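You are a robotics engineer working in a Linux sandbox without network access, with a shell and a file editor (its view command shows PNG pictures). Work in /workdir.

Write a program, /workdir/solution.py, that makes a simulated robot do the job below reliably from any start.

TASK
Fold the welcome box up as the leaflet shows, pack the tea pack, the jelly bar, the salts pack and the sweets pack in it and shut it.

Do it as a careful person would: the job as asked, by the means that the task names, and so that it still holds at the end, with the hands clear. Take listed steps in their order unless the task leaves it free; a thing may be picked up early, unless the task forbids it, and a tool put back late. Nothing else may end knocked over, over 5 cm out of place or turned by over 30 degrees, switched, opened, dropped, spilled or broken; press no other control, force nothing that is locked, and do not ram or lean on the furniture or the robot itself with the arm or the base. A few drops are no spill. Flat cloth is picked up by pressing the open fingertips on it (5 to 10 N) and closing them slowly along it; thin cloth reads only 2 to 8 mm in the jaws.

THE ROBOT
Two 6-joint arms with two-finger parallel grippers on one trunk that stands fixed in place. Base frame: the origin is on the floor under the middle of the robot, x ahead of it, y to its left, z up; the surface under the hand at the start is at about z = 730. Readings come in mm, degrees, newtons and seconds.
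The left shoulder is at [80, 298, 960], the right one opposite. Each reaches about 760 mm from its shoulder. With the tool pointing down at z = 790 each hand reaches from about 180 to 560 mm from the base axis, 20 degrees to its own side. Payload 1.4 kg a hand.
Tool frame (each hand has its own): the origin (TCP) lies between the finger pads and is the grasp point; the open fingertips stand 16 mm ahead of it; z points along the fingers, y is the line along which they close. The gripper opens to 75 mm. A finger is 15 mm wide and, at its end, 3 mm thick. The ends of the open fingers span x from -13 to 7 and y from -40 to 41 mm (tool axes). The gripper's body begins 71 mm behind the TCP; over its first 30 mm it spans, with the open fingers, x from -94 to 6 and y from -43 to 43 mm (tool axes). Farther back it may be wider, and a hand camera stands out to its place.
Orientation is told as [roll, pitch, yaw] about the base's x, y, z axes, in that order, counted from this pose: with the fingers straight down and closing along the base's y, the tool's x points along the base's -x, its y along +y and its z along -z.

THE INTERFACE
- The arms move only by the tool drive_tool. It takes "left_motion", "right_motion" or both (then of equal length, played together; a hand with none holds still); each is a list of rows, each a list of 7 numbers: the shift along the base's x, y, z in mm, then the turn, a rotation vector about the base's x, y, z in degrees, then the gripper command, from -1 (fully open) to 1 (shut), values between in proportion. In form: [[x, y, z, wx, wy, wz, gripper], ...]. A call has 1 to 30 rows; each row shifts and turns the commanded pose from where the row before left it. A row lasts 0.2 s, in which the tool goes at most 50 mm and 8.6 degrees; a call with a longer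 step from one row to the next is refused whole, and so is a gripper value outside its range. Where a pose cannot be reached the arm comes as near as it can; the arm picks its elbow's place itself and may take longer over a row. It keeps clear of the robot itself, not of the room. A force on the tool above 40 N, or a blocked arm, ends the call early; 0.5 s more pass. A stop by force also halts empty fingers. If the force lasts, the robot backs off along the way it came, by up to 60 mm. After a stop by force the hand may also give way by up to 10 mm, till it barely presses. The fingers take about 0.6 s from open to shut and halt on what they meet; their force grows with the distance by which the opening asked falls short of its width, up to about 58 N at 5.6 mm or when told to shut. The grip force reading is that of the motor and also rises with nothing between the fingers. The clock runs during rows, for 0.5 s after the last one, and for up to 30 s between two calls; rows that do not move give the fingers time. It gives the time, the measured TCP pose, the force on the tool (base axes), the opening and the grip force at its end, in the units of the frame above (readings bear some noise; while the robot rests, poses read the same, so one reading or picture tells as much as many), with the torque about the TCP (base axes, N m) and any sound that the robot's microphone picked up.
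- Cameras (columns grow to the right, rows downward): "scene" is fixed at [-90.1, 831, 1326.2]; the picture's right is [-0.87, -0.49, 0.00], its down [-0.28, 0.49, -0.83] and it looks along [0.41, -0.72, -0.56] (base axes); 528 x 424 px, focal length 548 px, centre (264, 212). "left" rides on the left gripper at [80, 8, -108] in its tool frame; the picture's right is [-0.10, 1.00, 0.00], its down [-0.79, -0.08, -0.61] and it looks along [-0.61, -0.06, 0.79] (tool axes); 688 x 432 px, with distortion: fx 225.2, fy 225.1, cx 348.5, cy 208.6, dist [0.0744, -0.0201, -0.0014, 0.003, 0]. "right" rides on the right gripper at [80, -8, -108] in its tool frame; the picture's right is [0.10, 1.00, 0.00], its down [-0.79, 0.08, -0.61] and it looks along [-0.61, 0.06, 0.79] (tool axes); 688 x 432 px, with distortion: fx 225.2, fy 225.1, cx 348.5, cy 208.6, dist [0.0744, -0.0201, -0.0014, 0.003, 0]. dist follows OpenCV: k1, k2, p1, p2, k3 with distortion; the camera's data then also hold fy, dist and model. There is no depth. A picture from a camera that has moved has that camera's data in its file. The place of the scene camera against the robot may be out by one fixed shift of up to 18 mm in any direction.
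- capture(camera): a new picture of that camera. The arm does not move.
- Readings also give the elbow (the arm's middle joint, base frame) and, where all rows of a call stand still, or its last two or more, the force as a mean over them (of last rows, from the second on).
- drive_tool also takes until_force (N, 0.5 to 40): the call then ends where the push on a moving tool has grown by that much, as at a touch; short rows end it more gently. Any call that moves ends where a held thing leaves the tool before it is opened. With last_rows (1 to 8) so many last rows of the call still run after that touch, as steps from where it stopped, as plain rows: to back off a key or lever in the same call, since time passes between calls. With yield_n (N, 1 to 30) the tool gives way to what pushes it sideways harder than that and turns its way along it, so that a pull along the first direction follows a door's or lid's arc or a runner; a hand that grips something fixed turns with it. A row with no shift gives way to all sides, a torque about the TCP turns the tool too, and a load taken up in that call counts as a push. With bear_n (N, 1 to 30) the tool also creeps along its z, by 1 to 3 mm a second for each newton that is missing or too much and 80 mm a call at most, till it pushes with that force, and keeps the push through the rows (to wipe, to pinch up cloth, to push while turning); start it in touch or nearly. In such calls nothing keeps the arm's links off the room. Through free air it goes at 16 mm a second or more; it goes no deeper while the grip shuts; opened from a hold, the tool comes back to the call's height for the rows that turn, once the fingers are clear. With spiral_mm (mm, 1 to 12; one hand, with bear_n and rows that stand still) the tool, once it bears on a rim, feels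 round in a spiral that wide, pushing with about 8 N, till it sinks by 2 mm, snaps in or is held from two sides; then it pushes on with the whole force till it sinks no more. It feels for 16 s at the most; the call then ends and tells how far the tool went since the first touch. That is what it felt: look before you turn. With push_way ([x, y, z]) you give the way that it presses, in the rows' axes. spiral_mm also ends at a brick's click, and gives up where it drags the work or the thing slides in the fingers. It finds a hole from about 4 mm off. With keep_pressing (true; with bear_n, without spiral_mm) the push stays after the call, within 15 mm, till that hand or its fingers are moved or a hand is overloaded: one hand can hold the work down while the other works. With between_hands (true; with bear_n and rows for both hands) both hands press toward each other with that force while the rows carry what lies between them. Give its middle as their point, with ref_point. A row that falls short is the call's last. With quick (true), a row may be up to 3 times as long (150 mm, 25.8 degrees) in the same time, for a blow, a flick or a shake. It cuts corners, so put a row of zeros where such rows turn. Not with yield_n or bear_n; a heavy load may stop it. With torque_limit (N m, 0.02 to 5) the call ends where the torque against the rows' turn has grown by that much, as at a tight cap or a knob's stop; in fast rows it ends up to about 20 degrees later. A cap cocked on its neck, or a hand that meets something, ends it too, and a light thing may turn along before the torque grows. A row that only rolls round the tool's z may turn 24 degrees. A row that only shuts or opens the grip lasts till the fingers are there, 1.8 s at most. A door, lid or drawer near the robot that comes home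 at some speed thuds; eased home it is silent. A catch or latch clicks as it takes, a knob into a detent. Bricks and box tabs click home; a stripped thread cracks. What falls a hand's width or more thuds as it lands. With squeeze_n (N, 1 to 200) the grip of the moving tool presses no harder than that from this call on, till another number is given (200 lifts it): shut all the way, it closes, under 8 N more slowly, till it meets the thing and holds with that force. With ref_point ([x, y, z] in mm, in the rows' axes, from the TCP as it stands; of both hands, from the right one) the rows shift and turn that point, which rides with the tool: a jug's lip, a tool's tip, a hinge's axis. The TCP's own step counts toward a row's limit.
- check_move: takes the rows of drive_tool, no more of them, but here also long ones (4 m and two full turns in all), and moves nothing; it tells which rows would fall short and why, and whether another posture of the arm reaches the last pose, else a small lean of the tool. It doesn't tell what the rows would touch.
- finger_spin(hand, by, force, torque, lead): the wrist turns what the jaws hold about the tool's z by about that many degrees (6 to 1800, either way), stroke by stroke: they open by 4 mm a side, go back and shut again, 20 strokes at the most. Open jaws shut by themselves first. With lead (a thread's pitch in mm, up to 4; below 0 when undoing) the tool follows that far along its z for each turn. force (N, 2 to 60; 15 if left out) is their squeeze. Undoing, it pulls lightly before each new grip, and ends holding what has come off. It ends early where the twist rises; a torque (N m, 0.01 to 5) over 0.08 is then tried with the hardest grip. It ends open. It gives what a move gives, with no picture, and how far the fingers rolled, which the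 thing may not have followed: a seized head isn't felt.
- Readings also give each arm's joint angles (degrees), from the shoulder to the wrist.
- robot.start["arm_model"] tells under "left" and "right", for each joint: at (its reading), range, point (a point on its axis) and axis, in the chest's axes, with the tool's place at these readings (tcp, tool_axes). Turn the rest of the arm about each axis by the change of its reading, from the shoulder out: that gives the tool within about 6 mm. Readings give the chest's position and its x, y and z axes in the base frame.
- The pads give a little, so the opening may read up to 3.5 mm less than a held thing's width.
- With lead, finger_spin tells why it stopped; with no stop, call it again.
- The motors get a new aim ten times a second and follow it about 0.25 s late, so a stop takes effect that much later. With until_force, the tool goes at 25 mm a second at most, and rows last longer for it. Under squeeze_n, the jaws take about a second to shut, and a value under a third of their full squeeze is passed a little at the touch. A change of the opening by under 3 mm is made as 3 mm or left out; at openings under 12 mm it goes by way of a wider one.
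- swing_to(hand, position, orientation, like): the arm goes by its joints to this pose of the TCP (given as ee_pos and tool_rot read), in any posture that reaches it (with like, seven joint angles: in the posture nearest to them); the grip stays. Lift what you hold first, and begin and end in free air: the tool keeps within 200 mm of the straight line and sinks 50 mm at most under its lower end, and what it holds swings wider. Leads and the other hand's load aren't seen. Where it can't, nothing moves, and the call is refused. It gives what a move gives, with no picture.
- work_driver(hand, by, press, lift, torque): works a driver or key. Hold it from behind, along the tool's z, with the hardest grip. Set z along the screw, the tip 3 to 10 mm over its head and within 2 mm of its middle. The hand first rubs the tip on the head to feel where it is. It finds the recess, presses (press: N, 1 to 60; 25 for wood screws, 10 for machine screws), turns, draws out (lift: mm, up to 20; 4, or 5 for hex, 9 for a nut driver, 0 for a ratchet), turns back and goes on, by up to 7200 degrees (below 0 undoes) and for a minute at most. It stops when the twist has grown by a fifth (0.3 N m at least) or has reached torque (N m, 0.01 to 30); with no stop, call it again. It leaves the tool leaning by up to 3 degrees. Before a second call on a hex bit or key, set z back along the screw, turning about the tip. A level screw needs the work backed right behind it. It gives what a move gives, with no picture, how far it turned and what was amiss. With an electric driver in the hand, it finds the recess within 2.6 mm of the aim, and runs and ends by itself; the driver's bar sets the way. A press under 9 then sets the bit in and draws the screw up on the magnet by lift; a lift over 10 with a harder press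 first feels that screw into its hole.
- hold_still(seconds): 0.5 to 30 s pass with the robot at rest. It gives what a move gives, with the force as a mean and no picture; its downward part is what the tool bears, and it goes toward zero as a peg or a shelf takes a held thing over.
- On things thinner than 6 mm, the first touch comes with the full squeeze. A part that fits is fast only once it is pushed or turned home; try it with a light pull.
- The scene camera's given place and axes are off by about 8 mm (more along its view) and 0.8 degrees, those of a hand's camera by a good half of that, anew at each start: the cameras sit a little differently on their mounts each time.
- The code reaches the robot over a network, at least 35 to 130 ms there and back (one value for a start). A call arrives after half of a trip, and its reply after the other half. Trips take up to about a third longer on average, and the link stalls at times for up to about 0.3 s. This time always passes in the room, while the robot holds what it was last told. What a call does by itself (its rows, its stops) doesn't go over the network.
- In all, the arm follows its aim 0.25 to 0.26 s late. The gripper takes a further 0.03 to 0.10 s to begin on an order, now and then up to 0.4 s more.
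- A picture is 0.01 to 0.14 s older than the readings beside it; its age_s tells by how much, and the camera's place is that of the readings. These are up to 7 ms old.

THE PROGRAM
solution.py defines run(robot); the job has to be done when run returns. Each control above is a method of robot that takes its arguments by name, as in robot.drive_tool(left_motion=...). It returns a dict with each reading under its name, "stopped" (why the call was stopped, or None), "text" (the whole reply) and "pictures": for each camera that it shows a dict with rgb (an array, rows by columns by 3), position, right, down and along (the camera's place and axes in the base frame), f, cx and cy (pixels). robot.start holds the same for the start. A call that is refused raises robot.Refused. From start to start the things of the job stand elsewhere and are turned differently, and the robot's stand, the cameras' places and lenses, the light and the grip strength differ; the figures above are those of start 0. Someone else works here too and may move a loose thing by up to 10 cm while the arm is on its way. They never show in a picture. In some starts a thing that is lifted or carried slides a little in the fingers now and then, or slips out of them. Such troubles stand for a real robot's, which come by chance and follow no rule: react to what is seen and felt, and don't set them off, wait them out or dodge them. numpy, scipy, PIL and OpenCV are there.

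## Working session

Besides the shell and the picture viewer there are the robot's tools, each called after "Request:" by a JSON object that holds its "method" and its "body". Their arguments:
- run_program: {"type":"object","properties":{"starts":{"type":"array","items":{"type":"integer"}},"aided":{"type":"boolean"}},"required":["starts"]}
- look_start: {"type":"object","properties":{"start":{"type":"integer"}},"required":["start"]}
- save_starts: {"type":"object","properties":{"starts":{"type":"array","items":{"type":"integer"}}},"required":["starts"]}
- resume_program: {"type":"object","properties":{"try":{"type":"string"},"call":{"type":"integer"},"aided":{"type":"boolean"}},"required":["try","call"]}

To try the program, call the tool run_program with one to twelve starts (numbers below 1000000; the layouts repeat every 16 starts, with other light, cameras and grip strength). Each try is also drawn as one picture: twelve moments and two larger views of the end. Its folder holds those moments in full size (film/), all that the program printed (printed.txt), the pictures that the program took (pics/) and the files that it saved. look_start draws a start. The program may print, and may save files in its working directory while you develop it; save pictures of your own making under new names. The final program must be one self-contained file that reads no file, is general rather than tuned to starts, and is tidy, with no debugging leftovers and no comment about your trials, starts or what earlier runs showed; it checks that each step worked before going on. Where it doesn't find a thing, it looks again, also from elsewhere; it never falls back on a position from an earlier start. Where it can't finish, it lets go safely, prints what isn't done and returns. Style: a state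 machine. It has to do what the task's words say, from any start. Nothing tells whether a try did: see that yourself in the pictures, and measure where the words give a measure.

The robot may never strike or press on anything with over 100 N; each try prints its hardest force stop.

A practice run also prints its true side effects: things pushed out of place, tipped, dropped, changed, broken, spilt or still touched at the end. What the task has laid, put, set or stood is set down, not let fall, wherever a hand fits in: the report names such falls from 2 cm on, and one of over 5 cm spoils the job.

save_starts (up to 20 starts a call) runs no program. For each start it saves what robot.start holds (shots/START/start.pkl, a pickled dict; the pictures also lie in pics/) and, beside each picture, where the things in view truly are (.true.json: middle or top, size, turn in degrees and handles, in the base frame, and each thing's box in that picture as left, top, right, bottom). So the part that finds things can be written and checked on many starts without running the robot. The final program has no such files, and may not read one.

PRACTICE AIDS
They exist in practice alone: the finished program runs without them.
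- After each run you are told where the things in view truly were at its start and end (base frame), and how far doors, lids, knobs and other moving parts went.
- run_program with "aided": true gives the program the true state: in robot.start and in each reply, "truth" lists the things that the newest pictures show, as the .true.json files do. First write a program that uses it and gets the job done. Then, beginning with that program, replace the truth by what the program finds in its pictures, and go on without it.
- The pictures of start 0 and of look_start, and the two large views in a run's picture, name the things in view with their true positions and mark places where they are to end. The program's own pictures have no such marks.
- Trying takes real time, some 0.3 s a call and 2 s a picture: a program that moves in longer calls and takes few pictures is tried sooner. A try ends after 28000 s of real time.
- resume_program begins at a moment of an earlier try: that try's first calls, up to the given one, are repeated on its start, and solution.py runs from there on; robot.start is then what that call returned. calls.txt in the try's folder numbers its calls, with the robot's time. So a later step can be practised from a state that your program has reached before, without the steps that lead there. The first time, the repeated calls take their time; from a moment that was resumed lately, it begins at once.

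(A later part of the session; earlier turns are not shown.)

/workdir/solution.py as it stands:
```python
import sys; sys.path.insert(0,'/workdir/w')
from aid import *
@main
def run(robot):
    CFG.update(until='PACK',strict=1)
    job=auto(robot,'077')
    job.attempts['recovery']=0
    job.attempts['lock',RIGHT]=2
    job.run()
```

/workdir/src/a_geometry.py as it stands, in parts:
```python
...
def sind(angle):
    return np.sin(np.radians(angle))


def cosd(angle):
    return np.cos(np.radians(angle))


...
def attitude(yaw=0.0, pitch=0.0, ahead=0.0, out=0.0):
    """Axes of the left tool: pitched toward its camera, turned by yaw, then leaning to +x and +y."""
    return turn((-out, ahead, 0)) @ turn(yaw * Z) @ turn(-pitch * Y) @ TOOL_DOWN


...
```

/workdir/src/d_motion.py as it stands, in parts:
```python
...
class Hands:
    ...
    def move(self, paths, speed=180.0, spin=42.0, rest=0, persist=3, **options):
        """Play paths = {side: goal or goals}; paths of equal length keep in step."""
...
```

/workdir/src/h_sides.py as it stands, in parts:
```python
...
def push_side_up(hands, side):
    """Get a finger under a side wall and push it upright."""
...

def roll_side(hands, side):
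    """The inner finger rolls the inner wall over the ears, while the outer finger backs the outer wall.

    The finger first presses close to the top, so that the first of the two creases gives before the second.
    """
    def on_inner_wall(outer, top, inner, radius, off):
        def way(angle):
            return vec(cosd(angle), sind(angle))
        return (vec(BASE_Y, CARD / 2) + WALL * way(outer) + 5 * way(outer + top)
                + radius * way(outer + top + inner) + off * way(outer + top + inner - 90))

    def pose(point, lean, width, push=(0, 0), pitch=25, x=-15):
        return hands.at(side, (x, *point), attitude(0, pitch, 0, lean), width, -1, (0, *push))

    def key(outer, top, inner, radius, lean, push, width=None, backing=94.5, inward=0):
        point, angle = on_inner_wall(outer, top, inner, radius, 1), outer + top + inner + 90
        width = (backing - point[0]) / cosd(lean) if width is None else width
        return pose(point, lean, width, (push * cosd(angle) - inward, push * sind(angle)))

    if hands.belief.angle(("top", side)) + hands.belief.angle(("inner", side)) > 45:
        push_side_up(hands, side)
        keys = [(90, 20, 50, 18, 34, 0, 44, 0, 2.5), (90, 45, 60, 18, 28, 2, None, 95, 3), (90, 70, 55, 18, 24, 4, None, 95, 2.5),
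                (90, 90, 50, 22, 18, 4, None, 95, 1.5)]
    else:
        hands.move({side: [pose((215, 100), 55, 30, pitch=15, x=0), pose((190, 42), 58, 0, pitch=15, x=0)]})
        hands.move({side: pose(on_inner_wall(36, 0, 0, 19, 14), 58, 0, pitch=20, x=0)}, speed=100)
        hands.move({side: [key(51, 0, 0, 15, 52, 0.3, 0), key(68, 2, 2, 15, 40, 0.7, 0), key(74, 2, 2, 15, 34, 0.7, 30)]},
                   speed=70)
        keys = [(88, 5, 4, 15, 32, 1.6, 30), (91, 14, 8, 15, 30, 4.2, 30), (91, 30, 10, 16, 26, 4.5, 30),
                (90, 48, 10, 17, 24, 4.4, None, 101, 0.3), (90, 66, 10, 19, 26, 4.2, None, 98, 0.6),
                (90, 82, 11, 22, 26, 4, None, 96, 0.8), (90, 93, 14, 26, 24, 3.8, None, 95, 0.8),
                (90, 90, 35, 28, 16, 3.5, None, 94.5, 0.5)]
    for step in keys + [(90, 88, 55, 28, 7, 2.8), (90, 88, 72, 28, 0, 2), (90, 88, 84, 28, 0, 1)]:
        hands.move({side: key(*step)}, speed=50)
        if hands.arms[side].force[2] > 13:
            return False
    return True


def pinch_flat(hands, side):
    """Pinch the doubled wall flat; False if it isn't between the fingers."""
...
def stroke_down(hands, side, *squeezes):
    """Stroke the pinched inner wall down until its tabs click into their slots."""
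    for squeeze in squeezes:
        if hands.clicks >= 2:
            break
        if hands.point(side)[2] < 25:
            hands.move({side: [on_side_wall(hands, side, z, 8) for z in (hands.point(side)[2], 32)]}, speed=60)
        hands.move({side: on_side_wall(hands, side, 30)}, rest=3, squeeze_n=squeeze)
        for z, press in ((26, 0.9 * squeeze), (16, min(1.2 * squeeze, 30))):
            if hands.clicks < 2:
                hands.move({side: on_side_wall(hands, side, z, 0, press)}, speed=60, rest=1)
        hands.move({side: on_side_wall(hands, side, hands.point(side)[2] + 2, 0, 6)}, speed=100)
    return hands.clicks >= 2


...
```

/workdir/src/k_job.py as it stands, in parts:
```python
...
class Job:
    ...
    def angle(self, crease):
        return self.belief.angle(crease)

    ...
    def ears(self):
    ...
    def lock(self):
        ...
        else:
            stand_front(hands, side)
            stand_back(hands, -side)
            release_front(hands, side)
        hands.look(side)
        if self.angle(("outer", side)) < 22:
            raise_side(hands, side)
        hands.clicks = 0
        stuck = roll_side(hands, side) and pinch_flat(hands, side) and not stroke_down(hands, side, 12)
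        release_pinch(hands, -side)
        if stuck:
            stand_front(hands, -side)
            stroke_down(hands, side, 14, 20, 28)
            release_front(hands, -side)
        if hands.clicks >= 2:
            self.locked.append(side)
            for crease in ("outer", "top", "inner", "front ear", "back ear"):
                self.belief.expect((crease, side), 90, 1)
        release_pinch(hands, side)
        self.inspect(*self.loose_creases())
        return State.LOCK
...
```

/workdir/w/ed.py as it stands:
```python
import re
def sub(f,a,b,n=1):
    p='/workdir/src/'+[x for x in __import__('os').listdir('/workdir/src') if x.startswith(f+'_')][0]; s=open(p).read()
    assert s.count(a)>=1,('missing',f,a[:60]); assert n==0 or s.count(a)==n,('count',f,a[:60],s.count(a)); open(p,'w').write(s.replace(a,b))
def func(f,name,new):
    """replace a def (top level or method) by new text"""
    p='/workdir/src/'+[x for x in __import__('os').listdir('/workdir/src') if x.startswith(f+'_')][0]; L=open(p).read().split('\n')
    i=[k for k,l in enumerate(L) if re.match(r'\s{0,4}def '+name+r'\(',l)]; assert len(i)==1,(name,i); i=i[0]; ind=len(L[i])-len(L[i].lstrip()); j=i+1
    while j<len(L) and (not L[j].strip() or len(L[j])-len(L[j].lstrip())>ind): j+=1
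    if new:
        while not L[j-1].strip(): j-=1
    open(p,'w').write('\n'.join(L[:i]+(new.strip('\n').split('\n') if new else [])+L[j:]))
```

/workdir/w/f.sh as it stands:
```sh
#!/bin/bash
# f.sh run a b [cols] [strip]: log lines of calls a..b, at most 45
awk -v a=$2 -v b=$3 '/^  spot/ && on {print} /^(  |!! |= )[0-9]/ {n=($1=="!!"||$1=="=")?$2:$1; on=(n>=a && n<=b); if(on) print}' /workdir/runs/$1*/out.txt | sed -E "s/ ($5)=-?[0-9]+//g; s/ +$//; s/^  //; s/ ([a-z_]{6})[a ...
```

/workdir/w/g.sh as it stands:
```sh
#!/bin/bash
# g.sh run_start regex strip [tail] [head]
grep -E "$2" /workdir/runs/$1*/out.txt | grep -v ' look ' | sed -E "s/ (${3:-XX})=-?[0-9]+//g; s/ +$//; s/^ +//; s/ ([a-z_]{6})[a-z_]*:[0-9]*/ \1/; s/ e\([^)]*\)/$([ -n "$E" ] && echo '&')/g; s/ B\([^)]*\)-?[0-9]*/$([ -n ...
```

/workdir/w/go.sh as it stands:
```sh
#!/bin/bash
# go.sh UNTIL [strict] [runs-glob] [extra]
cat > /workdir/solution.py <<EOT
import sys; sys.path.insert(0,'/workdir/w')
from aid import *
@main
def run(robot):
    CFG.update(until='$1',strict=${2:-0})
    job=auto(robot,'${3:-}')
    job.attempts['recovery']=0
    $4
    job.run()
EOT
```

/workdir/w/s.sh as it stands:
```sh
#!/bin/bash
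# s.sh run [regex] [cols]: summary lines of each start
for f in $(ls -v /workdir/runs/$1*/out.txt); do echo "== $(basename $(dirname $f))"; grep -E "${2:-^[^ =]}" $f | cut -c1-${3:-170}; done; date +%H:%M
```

```bash
cd /workdir; E=1 bash w/f.sh 082 385 392 150 'LID|LOW|RLW|LFE|LBE|RBE|RFE'; bash w/g.sh 082 'roll_side|push_side' 'LID|LOW|RLW|LFE|LBE' 15 10; cd w; cat > e1.py <<'EOF'
from ed import *
func('h','roll_side','''
def roll_side(hands, side):
    """The inner finger rolls the inner wall over the ears, while the outer finger backs the outer wall.

    The first of the two creases gives first if the finger presses close to it. It can be bent
    past square only while the outer wall leans away from the ears.
    """
    def way(angle):
        return vec(cosd(angle), sind(angle))

    def on_inner_wall(outer, top, inner, radius, off=1):
        return (vec(BASE_Y, CARD / 2) + WALL * way(outer) + 5 * way(outer + top)
                + radius * way(outer + top + inner) + off * way(outer + top + inner - 90))

    def pose(point, lean, width, push=(0, 0), pitch=25, x=-15):
        return hands.at(side, (x, *point), attitude(0, pitch, 0, lean), width, -1, (0, *push))

    def key(outer, top, inner, radius, lean, push, inward=0, gap=1.5, width=None):
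        point = on_inner_wall(outer, top, inner, radius)
        if width is None:
            width = (gap - (point - (BASE_Y, CARD / 2)) @ way(outer - 90)) / sind(outer + lean)
        return pose(point, lean, width, push * way(outer + top + inner + 90) - (inward, 0))

    if hands.belief.angle(("top", side)) + hands.belief.angle(("inner", side)) > 45:
        push_side_up(hands, side)
        keys = [(86, 20, 50, 16, 34, 0, 2), (80, 42, 60, 14, 30, 1, 1), (68, 68, 62, 15, 32, 5, 0),
                (58, 92, 60, 17, 36, 5.5, -0.5), (74, 70, 58, 20, 28, 2, 1), (90, 65, 58, 24, 16, 2, 2)]
    else:
        hands.move({side: [pose((215, 100), 55, 30, pitch=15, x=0), pose((190, 42), 58, 0, pitch=15, x=0)]})
        hands.move({side: pose(on_inner_wall(36, 0, 0, 19, 14), 58, 0, pitch=20, x=0)}, speed=100)
        hands.move({side: [key(51, 0, 0, 15, 52, 0.3, width=0), key(68, 2, 2, 15, 40, 0.7, width=0),
                           key(74, 2, 2, 15, 34, 0.7, width=30), key(88, 5, 4, 15, 32, 1.6, width=30)]}, speed=70)
        keys = [(91, 14, 8, 15, 30, 4.2, 0, 0, 30), (91, 30, 10, 16, 26, 4.5, 0, 0, 30), (90, 48, 10, 17, 24, 4.4, 0.3, 8),
                (90, 63, 10, 18, 26, 4.2, 0.3, 5), (78, 78, 10, 19, 30, 4, -0.3, 3), (66, 92, 11, 20, 34, 4, -0.7),
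                (58, 102, 11, 20, 36, 4, -0.8), (74, 82, 7, 22, 30, 2.5, 0.3), (90, 70, 8, 24, 26, 2.5, 1),
                (90, 88, 14, 26, 24, 3.8, 0.8), (90, 90, 35, 28, 16, 3.5, 0.5)]
    for step in keys + [(90, 88, 55, 28, 7, 2.8), (90, 88, 72, 28, 0, 2), (90, 88, 84, 28, 0, 1)]:
        hands.move({side: key(*step)}, speed=50)
        if hands.arms[side].force[2] > 13:
            return False
    return True
''')
sub('h','min(1.2 * squeeze, 30)','min(1.2 * squeeze, 24)')
sub('k','stroke_down(hands, side, 12)','stroke_down(hands, side, 12, 18)')
sub('k','stroke_down(hands, side, 14, 20, 28)','stroke_down(hands, side, 16, 22)')
EOF
python e1.py; cd ..; bash w/go.sh PACK 1 077 "job.attempts['lock',RIGHT]=3"
```

```text
387 stroke:152 r(-15 88 27) e(3 3 11) F(1 1 1) w5.9 B(380 -6 0)-3 FW=91 RIW=113 ROW=90 RWT=67
!! 387 stroke:152 stopped in row 3 (right hand): the force on the tool passed its limit  (0 0 1) (1 1 1)
388 withdr:119 l(-39 51 5) e(-6 -1 1) F(-2 1 4) w65.3 B(375 -17 6)-7/3 FW=91 RIW=116 ROW=90 RWT=64
389 withdr:121 l(-31 80 145) e(1 -1 -8) F(0 0 0) w65.6 B(372 -15 8)-5/2 BW=83 FW=91 RIW=116 ROW=90 RWT=64
390 withdr:119 r(-26 94 39) e(0 0 0) F(0 0 0) w22.0 B(371 -21 3)-4/2 BW=83 FW=84 RIW=101 ROW=89 RWT=51
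391 withdr:121 r(-37 115 149) e(0 -2 -4) F(1 0 -1) w22.0 B(324 -64 68)4/41 BW=83 FW=84 RIW=94 ROW=88 RWT=47
392 inspec:61 l(-33 240 126) e(2 0 -4) F(1 0 0) w59.4 | r(-36 239 130) e(-1 1 0) F(0 0 0) w59.6 B(326 -46 57)-3/78 RIW=72 ROW=52 RWT=37

354 push_s r(-15 167 8) F(0 0 0) w70.4 RBE=85 RFE=81 RIW=70 ROW=49 RWT=38
355 push_s r(-16 93 50) F(0 -1 -1) w70.4 RBE=89 RFE=88 RIW=70 ROW=84 RWT=38
356 roll_s r(-16 70 77) F(0 0 0) w43.8 RBE=88 RFE=85 RIW=70 ROW=72 RWT=38
357 roll_s r(-20 70 59) F(-1 -1 1) w25.7 RBE=89 RFE=88 RIW=71 ROW=83 RWT=39
358 roll_s r(-18 70 56) F(-1 0 5) w23.1 RBE=89 RFE=93 RIW=88 ROW=86 RWT=28
359 roll_s r(-18 68 52) F(-3 0 8) w23.1 RBE=91 RFE=100 RIW=92 ROW=90 RWT=26
360 roll_s r(-18 79 35) F(-1 1 1) w22.9 RBE=90 RFE=90 RIW=114 ROW=90 RWT=59
361 roll_s r(-17 81 34) F(0 1 0) w16.9 RBE=90 RFE=90 RIW=115 ROW=90 RWT=59
362 roll_s r(-15 81 32) F(1 2 0) w11.0 RBE=90 RFE=90 RIW=114 ROW=90 RWT=59
```

Request:
{"method": "resume_program", "body": {"try": "077_start0", "call": 277, "aided": true}}

```text
start 0: the program ran to its end; ended at 594 s after 110 calls; force stops 0; side effects: none; picture: runs/083_start0/film.png
truly, at the start (base frame, mm): welcome box middle [411.0, 125.0, 731.0], turned -92.0 degrees; tea pack middle [513.0, 364.0, 738.0], turned 137.0 degrees; welcome box inside top [415.0, 125.0, 732.0], turned -92.0 degrees; jelly bar middle [364.0, 502.0, 738.0], turned -44.0 degrees; salts pack middle [617.0, -112.0, 738.0], turned -129.0 degrees; sweets pack middle [275.0, -58.0, 738.0], turned 57.0 degrees; welcome box right front ear middle [323.0, 13.0, 731.0], turned to -0.0 degrees (shut 90.0, open 0.0); welcome box right wall top middle [405.0, -28.0, 731.0], turned to 0.0 degrees (shut 90.0, open 0.0); welcome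 box right outer wall middle [406.0, 3.0, 731.0], turned to 0.0 degrees (shut 90.0, open 0.0); welcome box right inner wall middle [403.0, -58.0, 731.0], turned to 0.0 degrees (shut 90.0, open 0.0); welcome box front wall middle [327.0, 128.0, 731.0], turned to 0.0 degrees (shut 90.0, open 0.0); welcome box left front ear middle [333.0, 244.0, 731.0], turned to -0.0 degrees (shut 90.0, open 0.0); welcome box left wall top middle [417.0, 277.0, 731.0], turned to 0.0 degrees (shut 90.0, open 0.0); welcome box left outer wall middle [416.0, 247.0, 731.0], turned to -0.0 degrees (shut 90.0, open 0.0); welcome box left inner wall middle [419.0, 308.0, 731.0], turned to 0.0 degrees (shut 90.0, open 0.0); welcome box right back ear middle [489.0, 6.0, 731.0], turned to 0.0 degrees (shut 90.0, open 0.0)
truly, at the end (base frame, mm): welcome box middle [379.0, -6.0, 731.0], turned -92.0 degrees; tea pack middle [486.0, 408.0, 738.0], turned 180.0 degrees; welcome box inside top [383.0, -6.0, 732.0], turned -92.0 degrees; jelly bar middle [364.0, 502.0, 738.0], turned -44.0 degrees; salts pack middle [486.0, -332.0, 738.0], turned -111.0 degrees; sweets pack middle [367.0, -334.0, 738.0], turned 70.0 degrees; welcome box left lid wing middle [442.0, 98.0, 845.0], turned to -0.5 degrees (shut 90.0, open 0.0); welcome box right lid wing middle [438.0, -114.0, 844.0], turned to -11.9 degrees (shut 90.0, open 0.0); welcome box right wall top middle [376.0, -97.0, 788.0], turned to 87.3 degrees (shut 90.0, open 0.0); welcome box left wall top middle [383.0, 85.0, 788.0], turned to 88.3 degrees (shut 90.0, open 0.0); welcome box left outer wall middle [383.0, 87.0, 760.0], turned to 89.6 degrees (shut 90.0, open 0.0); welcome box right outer wall middle [376.0, -100.0, 760.0], turned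 to 89.5 degrees (shut 90.0, open 0.0); welcome box left inner wall middle [383.0, 83.0, 760.0], turned to 92.2 degrees (shut 90.0, open 0.0); welcome box right inner wall middle [376.0, -95.0, 760.0], turned to 92.0 degrees (shut 90.0, open 0.0); welcome box left back ear middle [415.0, 84.0, 758.0], turned to 89.5 degrees (shut 90.0, open 0.0); welcome box right back ear middle [407.0, -99.0, 758.0], turned to 89.5 degrees (shut 90.0, open 0.0)
truly, parts that move: welcome box right front ear turns from 90 (shut) to 0 (open) degrees: -0 at the start, -0 to 97.9 on the way, 89.5 at the end; welcome box right wall top turns from 90 (shut) to 0 (open) degrees: 0 at the start, 0 to 94.4 on the way, 87.3 at the end; welcome box right outer wall turns from 90 (shut) to 0 (open) degrees: 0 at the start, 0 to 90.5 on the way, 89.5 at the end; welcome box right inner wall turns from 90 (shut) to 0 (open) degrees: 0 at the start, 0 to 103.3 on the way, 92 at the end; welcome box front wall turns from 90 (shut) to 0 (open) degrees: 0 at the start, 0 to 91.8 on the way, 90.9 at the end; welcome box left front ear turns from 90 (shut) to 0 (open) degrees: -0 at the start, -0 to 90.1 on the way, 89.5 at the end; welcome box left wall top turns from 90 (shut) to 0 (open) degrees: 0 at the start, 0 to 103 on the way, 88.3 at the end; welcome box left outer wall turns from 90 (shut) to 0 (open) degrees: -0 at the start, -0 to 90.5 on the way, 89.6 at the end
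```

```bash
cd /workdir; bash w/s.sh 083 '^[^ =]|LOST|click' 150; bash w/g.sh 083 'pinch_flat|stroke|roll_side' 'LID|LOW|RLW|LFE|LBE' 6 22
```

```text
== 083_start0
resume (np.float64(0.0), '/workdir/runs/077_start0/mark_277.pkl')
  332 stroke_down:155 r(-11 87 26) e(7 3 10) F(-5 0 22) w6.6 B(382 -3 0)-3 FW=91 LBE=80 LFE=88 LOW=31 RBE=90 RFE=90 RIW=92 ROW=90 RWT=89 click, click
# LOCK 277-344 t=537 B(379 -4 0)-2 LFE=88 LOW=31 RFE=90 RIW=92 RLW=-12 ROW=90 RWT=88
  374 stroke_down:155 l(-17 91 22) e(1 1 6) F(-4 0 18) w6.4 B(379 -6 0)-2 LBE=90 LFE=90 LIW=92 LOW=90 LWT=88 RBE=90 RFE=90 RIW=92 ROW=90 RWT=88 click,
# LOCK 344-387 t=594 B(379 -6 0)-2 LFE=90 LIW=92 LOW=90 LWT=88 RFE=90 RIW=92 RLW=-12 ROW=90 RWT=87
18:22
299 roll_s r(-22 75 71) F(-1 -2 4) w27.3 RBE=90 RFE=91 RIW=12 ROW=90 RWT=32
300 roll_s r(-21 72 65) F(0 0 4) w30.6 RBE=90 RFE=94 RIW=11 ROW=90 RWT=60
301 roll_s r(-21 83 62) F(-1 0 3) w27.5 RBE=89 RFE=87 RIW=10 ROW=80 RWT=78
302 roll_s r(-22 95 57) F(-2 -1 6) w27.5 RBE=88 RFE=84 RIW=7 ROW=68 RWT=90
303 roll_s r(-22 99 56) F(0 -1 4) w24.9 RBE=88 RFE=83 RIW=6 ROW=64 RWT=94
304 roll_s r(-22 85 60) F(-1 0 2) w27.9 RBE=89 RFE=96 RIW=5 ROW=75 RWT=92
305 roll_s r(-21 68 62) F(0 -1 2) w33.9 RBE=90 RFE=98 RIW=6 ROW=90 RWT=76
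306 roll_s r(-19 65 56) F(-1 -1 4) w34.1 RBE=90 RFE=96 RIW=41 ROW=90 RWT=70
307 roll_s r(-17 70 41) F(1 1 2) w31.2 RBE=89 RFE=89 RIW=80 ROW=89 RWT=71
308 roll_s r(-17 75 36) F(0 1 3) w24.4 RBE=90 RFE=89 RIW=95 ROW=89 RWT=71
309 roll_s r(-15 78 33) F(-1 1 2) w17.6 RBE=90 RFE=90 RIW=101 ROW=89 RWT=71
310 roll_s r(-13 80 33) F(1 1 0) w11.7 RBE=90 RFE=90 RIW=103 ROW=90 RWT=72
311 pinch_ r(-12 84 32) F(1 1 4) w6.2 RBE=90 RFE=90 RIW=103 ROW=90 RWT=77
312 stroke r(-12 85 32) F(1 2 0) w6.2 RBE=90 RFE=90 RIW=103 ROW=90 RWT=77
313 stroke r(-12 85 32) F(-1 1 10) w5.9 RBE=90 RFE=90 RIW=103 ROW=90 RWT=78
314 stroke r(-12 86 30) F(-4 2 21) w6.2 RBE=90 RFE=90 RIW=102 ROW=90 RWT=78
315 stroke r(-11 86 32) F(0 3 4) w6.2 RBE=90 RFE=90 RIW=102 ROW=90 RWT=78
316 stroke r(-11 85 32) F(2 2 -1) w6.2 RBE=90 RFE=90 RIW=102 ROW=90 RWT=78
317 stroke r(-12 86 30) F(-3 2 17) w6.2 RBE=90 RFE=90 RIW=102 ROW=90 RWT=78
318 stroke r(-13 87 27) F(-6 1 27) w5.9 RBE=90 RFE=90 RIW=101 ROW=90 RWT=79
319 stroke r(-12 86 32) F(1 2 0) w5.9 RBE=90 RFE=90 RIW=101 ROW=90 RWT=80
330 stroke r(-10 87 32) F(2 2 -2) w6.2 FW=91 RBE=90 RFE=90 RIW=101 ROW=90 RWT=80
```

```bash
cd /workdir; wc -l src/*.py; cat w/go.sh; ls runs | tail -5
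```

```text
  122 src/a_geometry.py
  112 src/b_carton.py
  401 src/c_vision.py
  219 src/d_motion.py
   84 src/e_things.py
   88 src/f_hold.py
  129 src/g_walls.py
  181 src/h_sides.py
  135 src/i_packing.py
  111 src/j_lid.py
  354 src/k_job.py
 1936 total
#!/bin/bash
# go.sh UNTIL [strict] [runs-glob] [extra]
cat > /workdir/solution.py <<EOT
import sys; sys.path.insert(0,'/workdir/w')
from aid import *
@main
def run(robot):
    CFG.update(until='$1',strict=${2:-0})
    job=auto(robot,'${3:-}')
    job.attempts['recovery']=0
    $4
    job.run()
EOT
079_start0
080_start0
081_start0
082_start0
083_start0
```

```bash
cd /workdir; cat src/a_geometry.py src/b_carton.py src/d_motion.py
```

```text
import re
from collections import Counter
from enum import Enum
from itertools import pairwise, product

import cv2
import numpy as np
from scipy import ndimage
from scipy.optimize import least_squares
from scipy.spatial.distance import cdist
from scipy.spatial.transform import Rotation

LEFT, RIGHT = 1, -1
SIDES = (LEFT, RIGHT)
FRONT, BACK = -1, 1
NAME = {LEFT: "left", RIGHT: "right"}
X, Y, Z = np.eye(3)
TABLE = 730.0
TOOL_DOWN = np.diag([-1.0, 1.0, -1.0])


class Trouble(Exception):
    """The job can't be finished."""


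class Interrupted(Exception):
    """A step went wrong and has to be begun anew."""


# ----------------------------------------------------------------------------- geometry

def vec(*values):
    return np.array(values, float)


def sind(angle):
    return np.sin(np.radians(angle))


def cosd(angle):
    return np.cos(np.radians(angle))


def wrap(angle, period=360.0):
    return (angle + period / 2) % period - period / 2


def turn(vector):
    """Rotation matrix of a rotation vector in degrees."""
    return cv2.Rodrigues(np.radians(np.asarray(vector, float)))[0]


def turn_vector(matrix):
    return Rotation.from_matrix(matrix).as_rotvec(degrees=True)


def attitude(yaw=0.0, pitch=0.0, ahead=0.0, out=0.0):
    """Axes of the left tool: pitched toward its camera, turned by yaw, then leaning to +x and +y."""
    return turn((-out, ahead, 0)) @ turn(yaw * Z) @ turn(-pitch * Y) @ TOOL_DOWN


# ----------------------------------------------------------------------------- arm

JOINTS = [0, 1, 3, 4, 5, 6]
STRAIGHTEST = 36    # with the elbow straighter than this, its reading can't be trusted
OPEN = 75.0
TIP, MID, HEEL = vec(6.5, 0, 14.5), vec(-1, 0, 14.5), vec(-8.5, 0, 14.5)    # across the end of a finger
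PAD, SEEN_TIP, CAMERA = vec(-1, 0, 11), vec(7, 0, 12.5), vec(80, 0, -108)
STIFFNESS = np.radians(vec(80, 80, 80, 10, 10, 10)) * 1000


class Arm:
    """Kinematics of one arm, its latest readings and what it was last told."""

    def __init__(self, side, start):
        self.side, self.name = side, NAME[side]
        model, chest = start["arm_model"][self.name], np.array(start["chest position"])
        self.zero = np.array(model["at"])[JOINTS]
        self.limits = np.array(model["range"], float)[JOINTS]
        self.limits[2, 0] = STRAIGHTEST
        self.points = np.array(model["point"])[JOINTS] + chest
        axes = np.array(model["axis"])[JOINTS]
        self.axes = axes / np.linalg.norm(axes, axis=1)[:, None]
        self.home = np.array(model["tcp"]) + chest
        self.home_axes = Rotation.from_matrix(np.array(model["tool_axes"]).T).as_matrix()
        self.read(start)
        self.told, self.told_width = self.pose, self.width

    def read(self, reply):
        self.joints = np.array(reply[self.name + "_joint angles"])[JOINTS]
        angles = Rotation.from_euler("xyz", reply[self.name + "_tool_rot"], degrees=True)
        self.pose = np.array(reply[self.name + "_ee_pos"]), angles.as_matrix() @ TOOL_DOWN
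        self.force = np.array(reply[self.name + "_contact_force"])
        self.width = reply[self.name + "_gripper_width"]

    def chain(self, joints):
        """TCP, tool axes, and the axis and a point of each joint."""
        frame, shift, axes, points = np.eye(3), np.zeros(3), [], []
        for axis, point, angle in zip(self.axes, self.points, joints - self.zero):
            axes.append(frame @ axis)
            points.append(frame @ point + shift)
            frame = frame @ turn(axis * angle)
            shift = points[-1] - frame @ point
        return frame @ self.home + shift, frame @ self.home_axes, np.array(axes), np.array(points)

    def solve(self, tcp, frame, joints):
        """Joint angles for a pose, from a nearby guess, and how far they miss it."""
        weight = vec(1, 1, 1, 3, 3, 3)
        for _ in range(40):
            at, at_frame, axes, points = self.chain(joints)
            miss = np.r_[tcp - at, turn_vector(frame @ at_frame.T)] * weight
            if np.abs(miss).max() < 0.1:
                break
            jac = np.vstack([np.radians(np.cross(axes, at - points)).T, axes.T]) * weight[:, None]
            step = np.linalg.solve(jac.T @ jac + 0.05 * np.eye(6), jac.T @ miss)
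            joints = np.clip(joints + step * min(1, 20 / np.abs(step).max()), *self.limits.T)
        return joints, np.linalg.norm(miss)

    def sag_levers(self, joints):
        """Level distance (in units of 100 mm) of the hand's weight from each joint's axis."""
        tcp, frame, axes, points = self.chain(joints)
        return np.sum(np.cross(tcp + frame @ vec(-35, 0, -110) - points, -Z) * axes, axis=1) / 100


# ----------------------------------------------------------------------------- the carton

CARD = 1.6
BASE_X, BASE_Y, WALL = 56.0, 93.0, 57.0


def both_halves(half):
    return half + [(x, -y) for x, y in reversed(half)]


def die_line():
    """name: (parent, point on its crease, direction away from the crease, outline), all as lying flat.

    The carton's frame lies in the middle of its base, x toward the lid and y to the left.
    """
    panels = {
        "base": (None, None, None, both_halves([(-56, 93), (56, 93)])),
        "front": ("base", (-56, 0), -X, both_halves([(-112.7, 11), (-112.7, 90.5), (-56, 90.5)])),
        "back": ("base", (56, 0), X, both_halves([(56, 90.5), (113, 90.5)])),
        "lid": ("back", (113, 0), X, both_halves([(113, 85), (222.6, 85)])),
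        "tuck": ("lid", (222.6, 0), X, both_halves([(222.6, 80.3), (255, 80.3), (265, 77.6), (272.6, 70), (275.3, 60)])),
    }
    ear = [(58, 90.5), (61, 140.5), (95.7, 140.5), (109.7, 116), (111.7, 90.5)]
    for side in SIDES:
        for name, parent, crease, outline in (
            ("front ear", "front", 90.5, [(-x, y) for x, y in ear]),
            ("back ear", "back", 90.5, ear),
            ("wing", "lid", 85, [(116, 85), (117, 92), (121, 100), (128, 109), (140, 119.5), (161, 132.8),
                                 (202.3, 132.8), (219, 85)]),
            ("outer", "base", 93, [(-56, 93), (-56, 150), (56, 150), (56, 93)]),
            ("top", ("outer", side), 150, [(-53, 150), (-53, 155), (53, 155), (53, 150)]),
            ("inner", ("top", side), 155, [(-53, 155), (-50, 209), (-18, 209), (18, 209), (50, 209), (53, 155)]),
        ):
            panels[name, side] = (parent, (0, side * crease), side * Y, [(x, side * y) for x, y in outline])
    return panels


PANELS = die_line()
CREASES = [name for name in PANELS if name != "base"]
OUTLINES = [np.array([(*corner, 0) for corner in panel[3]], float) for panel in PANELS.values()]
OUTLINE_SPANS = list(pairwise(np.cumsum([0] + [len(outline) for outline in OUTLINES])))


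def lineage(name):
    return [] if name == "base" else lineage(PANELS[name][0]) + [name]


def fold(place, angles):
    """Frame (axes, origin) of each panel, for a carton at place = (x, y, z, yaw)."""
    frames = {"base": (turn(place[3] * Z), place[:3])}
    for name, angle in zip(CREASES, angles):
        parent, point, away, _ = PANELS[name]
        axes, origin = frames[parent]
        point, bend = vec(*point, 0), turn(vec(away[1], -away[0], 0) * angle)
        frames[name] = axes @ bend, origin + axes @ (point - bend @ point)
    return frames


def crease_line(frames, name):
    _, point, away, _ = PANELS[name]
    axes, origin = frames[name]
    return axes @ np.cross(away, Z), origin + axes @ vec(*point, 0)


def edge_samples(step=4.0):
    """Points along all edges: their panel, place, outward direction, and whether the edge is a cut one."""
    rows = []
    for index, (name, (_, _, _, outline)) in enumerate(PANELS.items()):
        corners = np.array(outline, float)
        for a, b in zip(corners, np.roll(corners, -1, axis=0)):
            length = np.linalg.norm(b - a)
            along = (b - a) / length
            normal = vec(along[1], -along[0])
            normal *= np.sign(normal @ (a - corners.mean(axis=0)))
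            for distance in np.arange(2.5, length - 2.4, step):
                point = a + along * distance
                if name == "front" and point[0] < -100 and abs(point[1]) < 13:
                    continue
                if name[0] == "inner" and abs(point[1]) > 208 and 16 < abs(point[0]) < 41:
                    continue
                rows.append((index, *point, *normal, 0))
    for x in (-37, -33, -29, -25, -21, 21, 25, 29, 33, 37):
        for side in SIDES:
            rows += [(0, x, side * 85, 0, side, 1), (0, x, side * 89.5, 0, -side, 1)]
    rows = np.array(rows)
    flat = np.zeros(len(rows))
    return rows[:, 0].astype(int), np.c_[rows[:, 1:3], flat], np.c_[rows[:, 3:5], flat], rows[:, 5] > 0


EDGE_PANEL, EDGE_POINT, EDGE_NORMAL, EDGE_SLOT = edge_samples()
MOVED_BY = np.array([[crease in lineage(name) for crease in CREASES] for name in PANELS])


def first_hit(frames, eye, points, skip=None):
    """How far along the rays from eye to points the nearest panel lies (1 = at the point, inf = none)."""
    nearest = np.full(len(points), np.inf)
    for index, (name, (_, _, _, outline)) in enumerate(PANELS.items()):
        axes, origin = frames[name]
        start, rays = (eye - origin) @ axes, (points - eye) @ axes
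        share = -start[2] / np.where(np.abs(rays[:, 2]) < 1e-9, 1e-9, rays[:, 2])
        spots = start[:2] + rays[:, :2] * share[:, None]
        corners = np.array(outline, float)
        sides = np.roll(corners, -1, axis=0) - corners
        offsets = spots[:, None] - corners
        sense = sides[:, 0] * offsets[..., 1] - sides[:, 1] * offsets[..., 0]
        inside = ((sense >= 0).all(axis=1) | (sense <= 0).all(axis=1)) & (share > 0)
        if skip is not None:
            inside &= skip != index
        nearest = np.where(inside, np.minimum(nearest, share), nearest)
    return nearest


# ----------------------------------------------------------------------------- moving

MIRROR = np.diag([1.0, -1.0, 1.0])
ROW_TIME, CALL_ROWS = 0.2, 30


class Goal:
    """Where a point of the tool (its anchor) truly is to be, and the force that it is to press with there."""

    def __init__(self, point, frame, width, anchor=TIP, push=(0, 0, 0)):
        self.point, self.frame, self.width = np.array(point, float), frame, width
        self.anchor, self.push = np.array(anchor, float), np.array(push, float)

    @property
    def tcp(self):
        return self.point - self.frame @ self.anchor

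    def shifted(self, by=(0, 0, 0), width=None, push=(0, 0, 0)):
        return Goal(self.point + by, self.frame, self.width if width is None else width, self.anchor, push)


class Hands:
    """Moves the arms to goals and keeps the belief up to date."""

    def __init__(self, robot):
        self.robot = robot
        self.arms = {side: Arm(side, robot.start) for side in SIDES}
        self.belief = Belief(self.arms)
        self.balance, self.clicks = {}, 0
        self.goal = {side: self.here(side) for side in SIDES}

    def here(self, side, anchor=TIP):
        tcp, frame = self.belief.true_pose(side)
        return Goal(tcp + frame @ anchor, frame, self.arms[side].told_width, anchor)

    def at(self, side, point, frame, width, finger=0, push=(0, 0, 0), anchor=TIP):
        """A goal in the carton's frame (z from the table), given for the left hand and mirrored for the right."""
        place, flip = self.belief.place, np.eye(3) if side == LEFT else MIRROR
        axes = turn(place[3] * Z) @ flip
        return Goal(place[:3] + axes @ point - CARD / 2 * Z, axes @ frame @ flip, width,
                    flip @ (anchor + finger * width / 2 * Y), axes @ push)

    def local(self, side, point):
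        """The inverse of at, for a point."""
        place = self.belief.place
        return (point - place[:3] + CARD / 2 * Z) @ turn(place[3] * Z) * vec(1, side, 1)

    def plan(self, side, goals, margin=0):
        """The poses that the arm has to be told for these goals, and the worst miss among them."""
        arm, poses, worst = self.arms[side], [], 0.0
        joints = arm.joints
        for goal in goals:
            true, miss = arm.solve(goal.tcp, goal.frame, joints)
            joints = true - self.belief.joint_error(side, true - self.belief.joint_error(side, true))
            _, _, axes, pivots = arm.chain(true)
            told = joints + np.cross(axes, goal.point - pivots) @ goal.push / STIFFNESS
            worst = max(worst, miss + 3 * np.abs(told - np.clip(told, *(arm.limits + (margin, -margin)).T)).max())
            poses.append((*arm.chain(told)[:2], goal.width))
        return poses, worst

    def reaches(self, side, *goals):
        """Whether the arm can go through these goals with its joints off their stops and clear of the trunk."""
        poses, miss = self.plan(side, goals, margin=3)
        cameras = [goal.tcp + goal.frame @ CAMERA for goal in goals]
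        if miss > 1 or any(x < 200 and z < TABLE + 135 for x, _, z in cameras):
            return False
        rows = [[*(b[0] - a[0]), *turn_vector(b[1] @ a[1].T), -1] for a, b in pairwise([self.arms[side].told] + poses)]
        return "every row is in reach" in self.robot.check_move(**{NAME[side] + "_motion": np.array(rows).tolist()})["text"]

    def move(self, paths, speed=180.0, spin=42.0, rest=0, persist=3, **options):
        """Play paths = {side: goal or goals}; paths of equal length keep in step."""
        paths = {side: path if isinstance(path, list) else [path] for side, path in paths.items()}
        legs = {}
        for side, path in paths.items():
            poses, arm = self.plan(side, path)[0], self.arms[side]
            legs[side] = [(b[0] - a[0], turn_vector(b[1] @ a[1].T), a[2], b[2])
                          for a, b in zip([(*arm.told, arm.told_width)] + poses, poses)]
        counts = {side: [int(np.ceil(max(np.linalg.norm(leg[0]) / speed, np.linalg.norm(leg[1]) / spin,
                                         abs(leg[3] - leg[2]) / 125, 0.01) / ROW_TIME)) for leg in legs[side]]
                  for side in paths}
        if len({len(path) for path in paths.values()}) == 1:
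            counts = dict.fromkeys(paths, np.max(list(counts.values()), axis=0))
        rows = {side: [[*(shift / count), *(rotation / count), 1 - 2 * np.clip(width / OPEN, 0, 1)]
                       for (shift, rotation, first, last), count in zip(legs[side], counts[side])
                       for width in np.linspace(first, last, count + 1)[1:]] for side in paths}
        length = max(map(len, rows.values())) + rest
        for side in paths:
            rows[side] += [[0.0] * 6 + rows[side][-1][6:]] * (length - len(rows[side]))
            self.goal[side] = paths[side][-1]
        for first in range(0, length, CALL_ROWS):
            if self.drive({side: rows[side][first:first + CALL_ROWS] for side in paths}, options):
                continue
            if not (self.let_slip and persist):
                raise Interrupted(self.stop or "a pose was out of reach")
            row = first + int(re.search(r"row (\d+)", self.let_slip).group(1))
            self.press_again([side for side in SIDES if side not in paths])
            left = {side: path[min(np.searchsorted(np.cumsum(counts[side]), row), len(path) - 1):]
                    for side, path in paths.items()}
            return self.move(left, speed, spin, rest, persist - 1, **options)

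    def press_again(self, sides):
        """A stop takes the push off a hand that holds the carton down."""
        for side in sides:
            goal = self.goal[side]
            if np.linalg.norm(goal.push) > 1:
                self.move({side: goal}, speed=100)

    def drive(self, rows, options):
        """One call of drive_tool; False if it was stopped or fell short."""
        motions = {NAME[side] + "_motion": np.array(rows[side], float).tolist() for side in rows}
        reply = self.note(self.robot.drive_tool(**motions, **options))
        self.stop = reply["stopped"]
        self.let_slip = reply["stopped"] if "left the tool" in (reply["stopped"] or "") else None
        short = "hand out of reach" in reply["text"]
        for side, arm in self.arms.items():
            for row in rows.get(side, []):
                arm.told = arm.told[0] + row[:3], turn(row[3:6]) @ arm.told[1]
                arm.told_width = (1 - row[6]) * OPEN / 2
            if self.stop:
                arm.told = arm.pose
        if short or self.stop and not self.let_slip:
            for side in rows:
                self.regain(side)
        return not (short or self.stop)

    def note(self, reply):
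        for arm in self.arms.values():
            arm.read(reply)
        self.reply = reply
        self.clicks += str(reply.get("heard", "")).count("click")
        return reply

    def wait(self, seconds):
        self.note(self.robot.hold_still(seconds=seconds))

    def regain(self, side):
        """After a stop the commanded pose is unknown: come free, and give the arm its pose anew."""
        arm = self.arms[side]
        row = [*(-12 * arm.pose[1][:, 2]), 0, 0, 0, 1 - 2 * arm.told_width / OPEN]
        self.note(self.robot.drive_tool(**{arm.name + "_motion": np.array([row] * 2).tolist()}))
        arm.told = arm.pose
        try:
            self.note(self.robot.swing_to(hand=arm.name, position=self.reply[arm.name + "_ee_pos"],
                                          orientation=self.reply[arm.name + "_tool_rot"],
                                          like=self.reply[arm.name + "_joint angles"]))
        except self.robot.Refused:
            pass
        self.goal[side] = self.here(side)

    def miss(self, side):
        """Where the anchor of the latest goal truly is, from that goal."""
        return self.here(side, self.goal[side].anchor).point - self.goal[side].point

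    def settle(self, side, tolerance=1.5):
        """Make up for what friction in the joints has left of the way."""
        goal, extra = self.goal[side], np.zeros(3)
        for _ in range(2):
            miss = self.miss(side)
            if np.linalg.norm(miss) < tolerance:
                break
            extra -= miss
            self.move({side: goal.shifted(extra)})
            self.goal[side] = goal

    def press_on(self, side, direction, tolerance=1.5):
        """Carry on until the anchor has got to its goal along this direction (carton's frame)."""
        goal, way, extra = self.goal[side], self.at(side, Z, TOOL_DOWN, 0, push=direction).push, 0
        for _ in range(2):
            short = -self.miss(side) @ way
            if short < tolerance:
                break
            extra += short
            self.move({side: goal.shifted(extra * way, push=goal.push)}, speed=60)
            self.goal[side] = goal

    def point(self, side):
        """Where the anchor of the latest goal is in the carton's frame."""
        return self.local(side, self.here(side, self.goal[side].anchor).point)

    def picture(self, side):
        data = self.robot.capture(camera=NAME[side])["pictures"][NAME[side]]
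        picture = Picture(data, side, self.balance.get(side))
        self.belief.aim(picture)
        return picture

    def look(self, side):
        """Take a picture and learn from it where the hand and the carton are; Interrupted if it isn't there."""
        picture, belief = self.picture(side), self.belief
        belief.loosen(1, 0.4)
        before = belief.state.copy(), belief.cov.copy()
        agree, total = belief.fit(picture)
        if total > 60 and agree < 0.25 * total:
            belief.state, belief.cov = before
            if not belief.review([picture]):
                raise Interrupted("the carton isn't where it was")
        self.learn(picture)
        return picture

    def review(self, pictures, creases=(), places=None, needed=0.3):
        if not self.belief.review(pictures, creases, places, needed):
            return False
        for picture in pictures:
            self.learn(picture)
        return True

    def learn(self, picture):
        """The fingertips tell how the camera sits on the hand, the carton's base tells its colour cast."""
        side, belief = picture.side, self.belief
        if self.arms[side].width > 40:
            belief.fit_fingertips(picture)
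            belief.aim(picture)
        floor = np.array(list(product(range(-45, 46, 10), range(-75, 76, 10), [0])))
        floor = floor @ turn(belief.place[3] * Z).T + belief.place[:3]
        pixels = picture.project(floor[picture.shows(floor) & ~belief.behind_hands(picture, floor)])
        if side not in self.balance and len(pixels) > 30:
            gains = BROWN / np.median([sample(picture.raw[..., k], pixels) for k in range(3)], axis=1)
            self.balance[side] = gains / gains[1]
```

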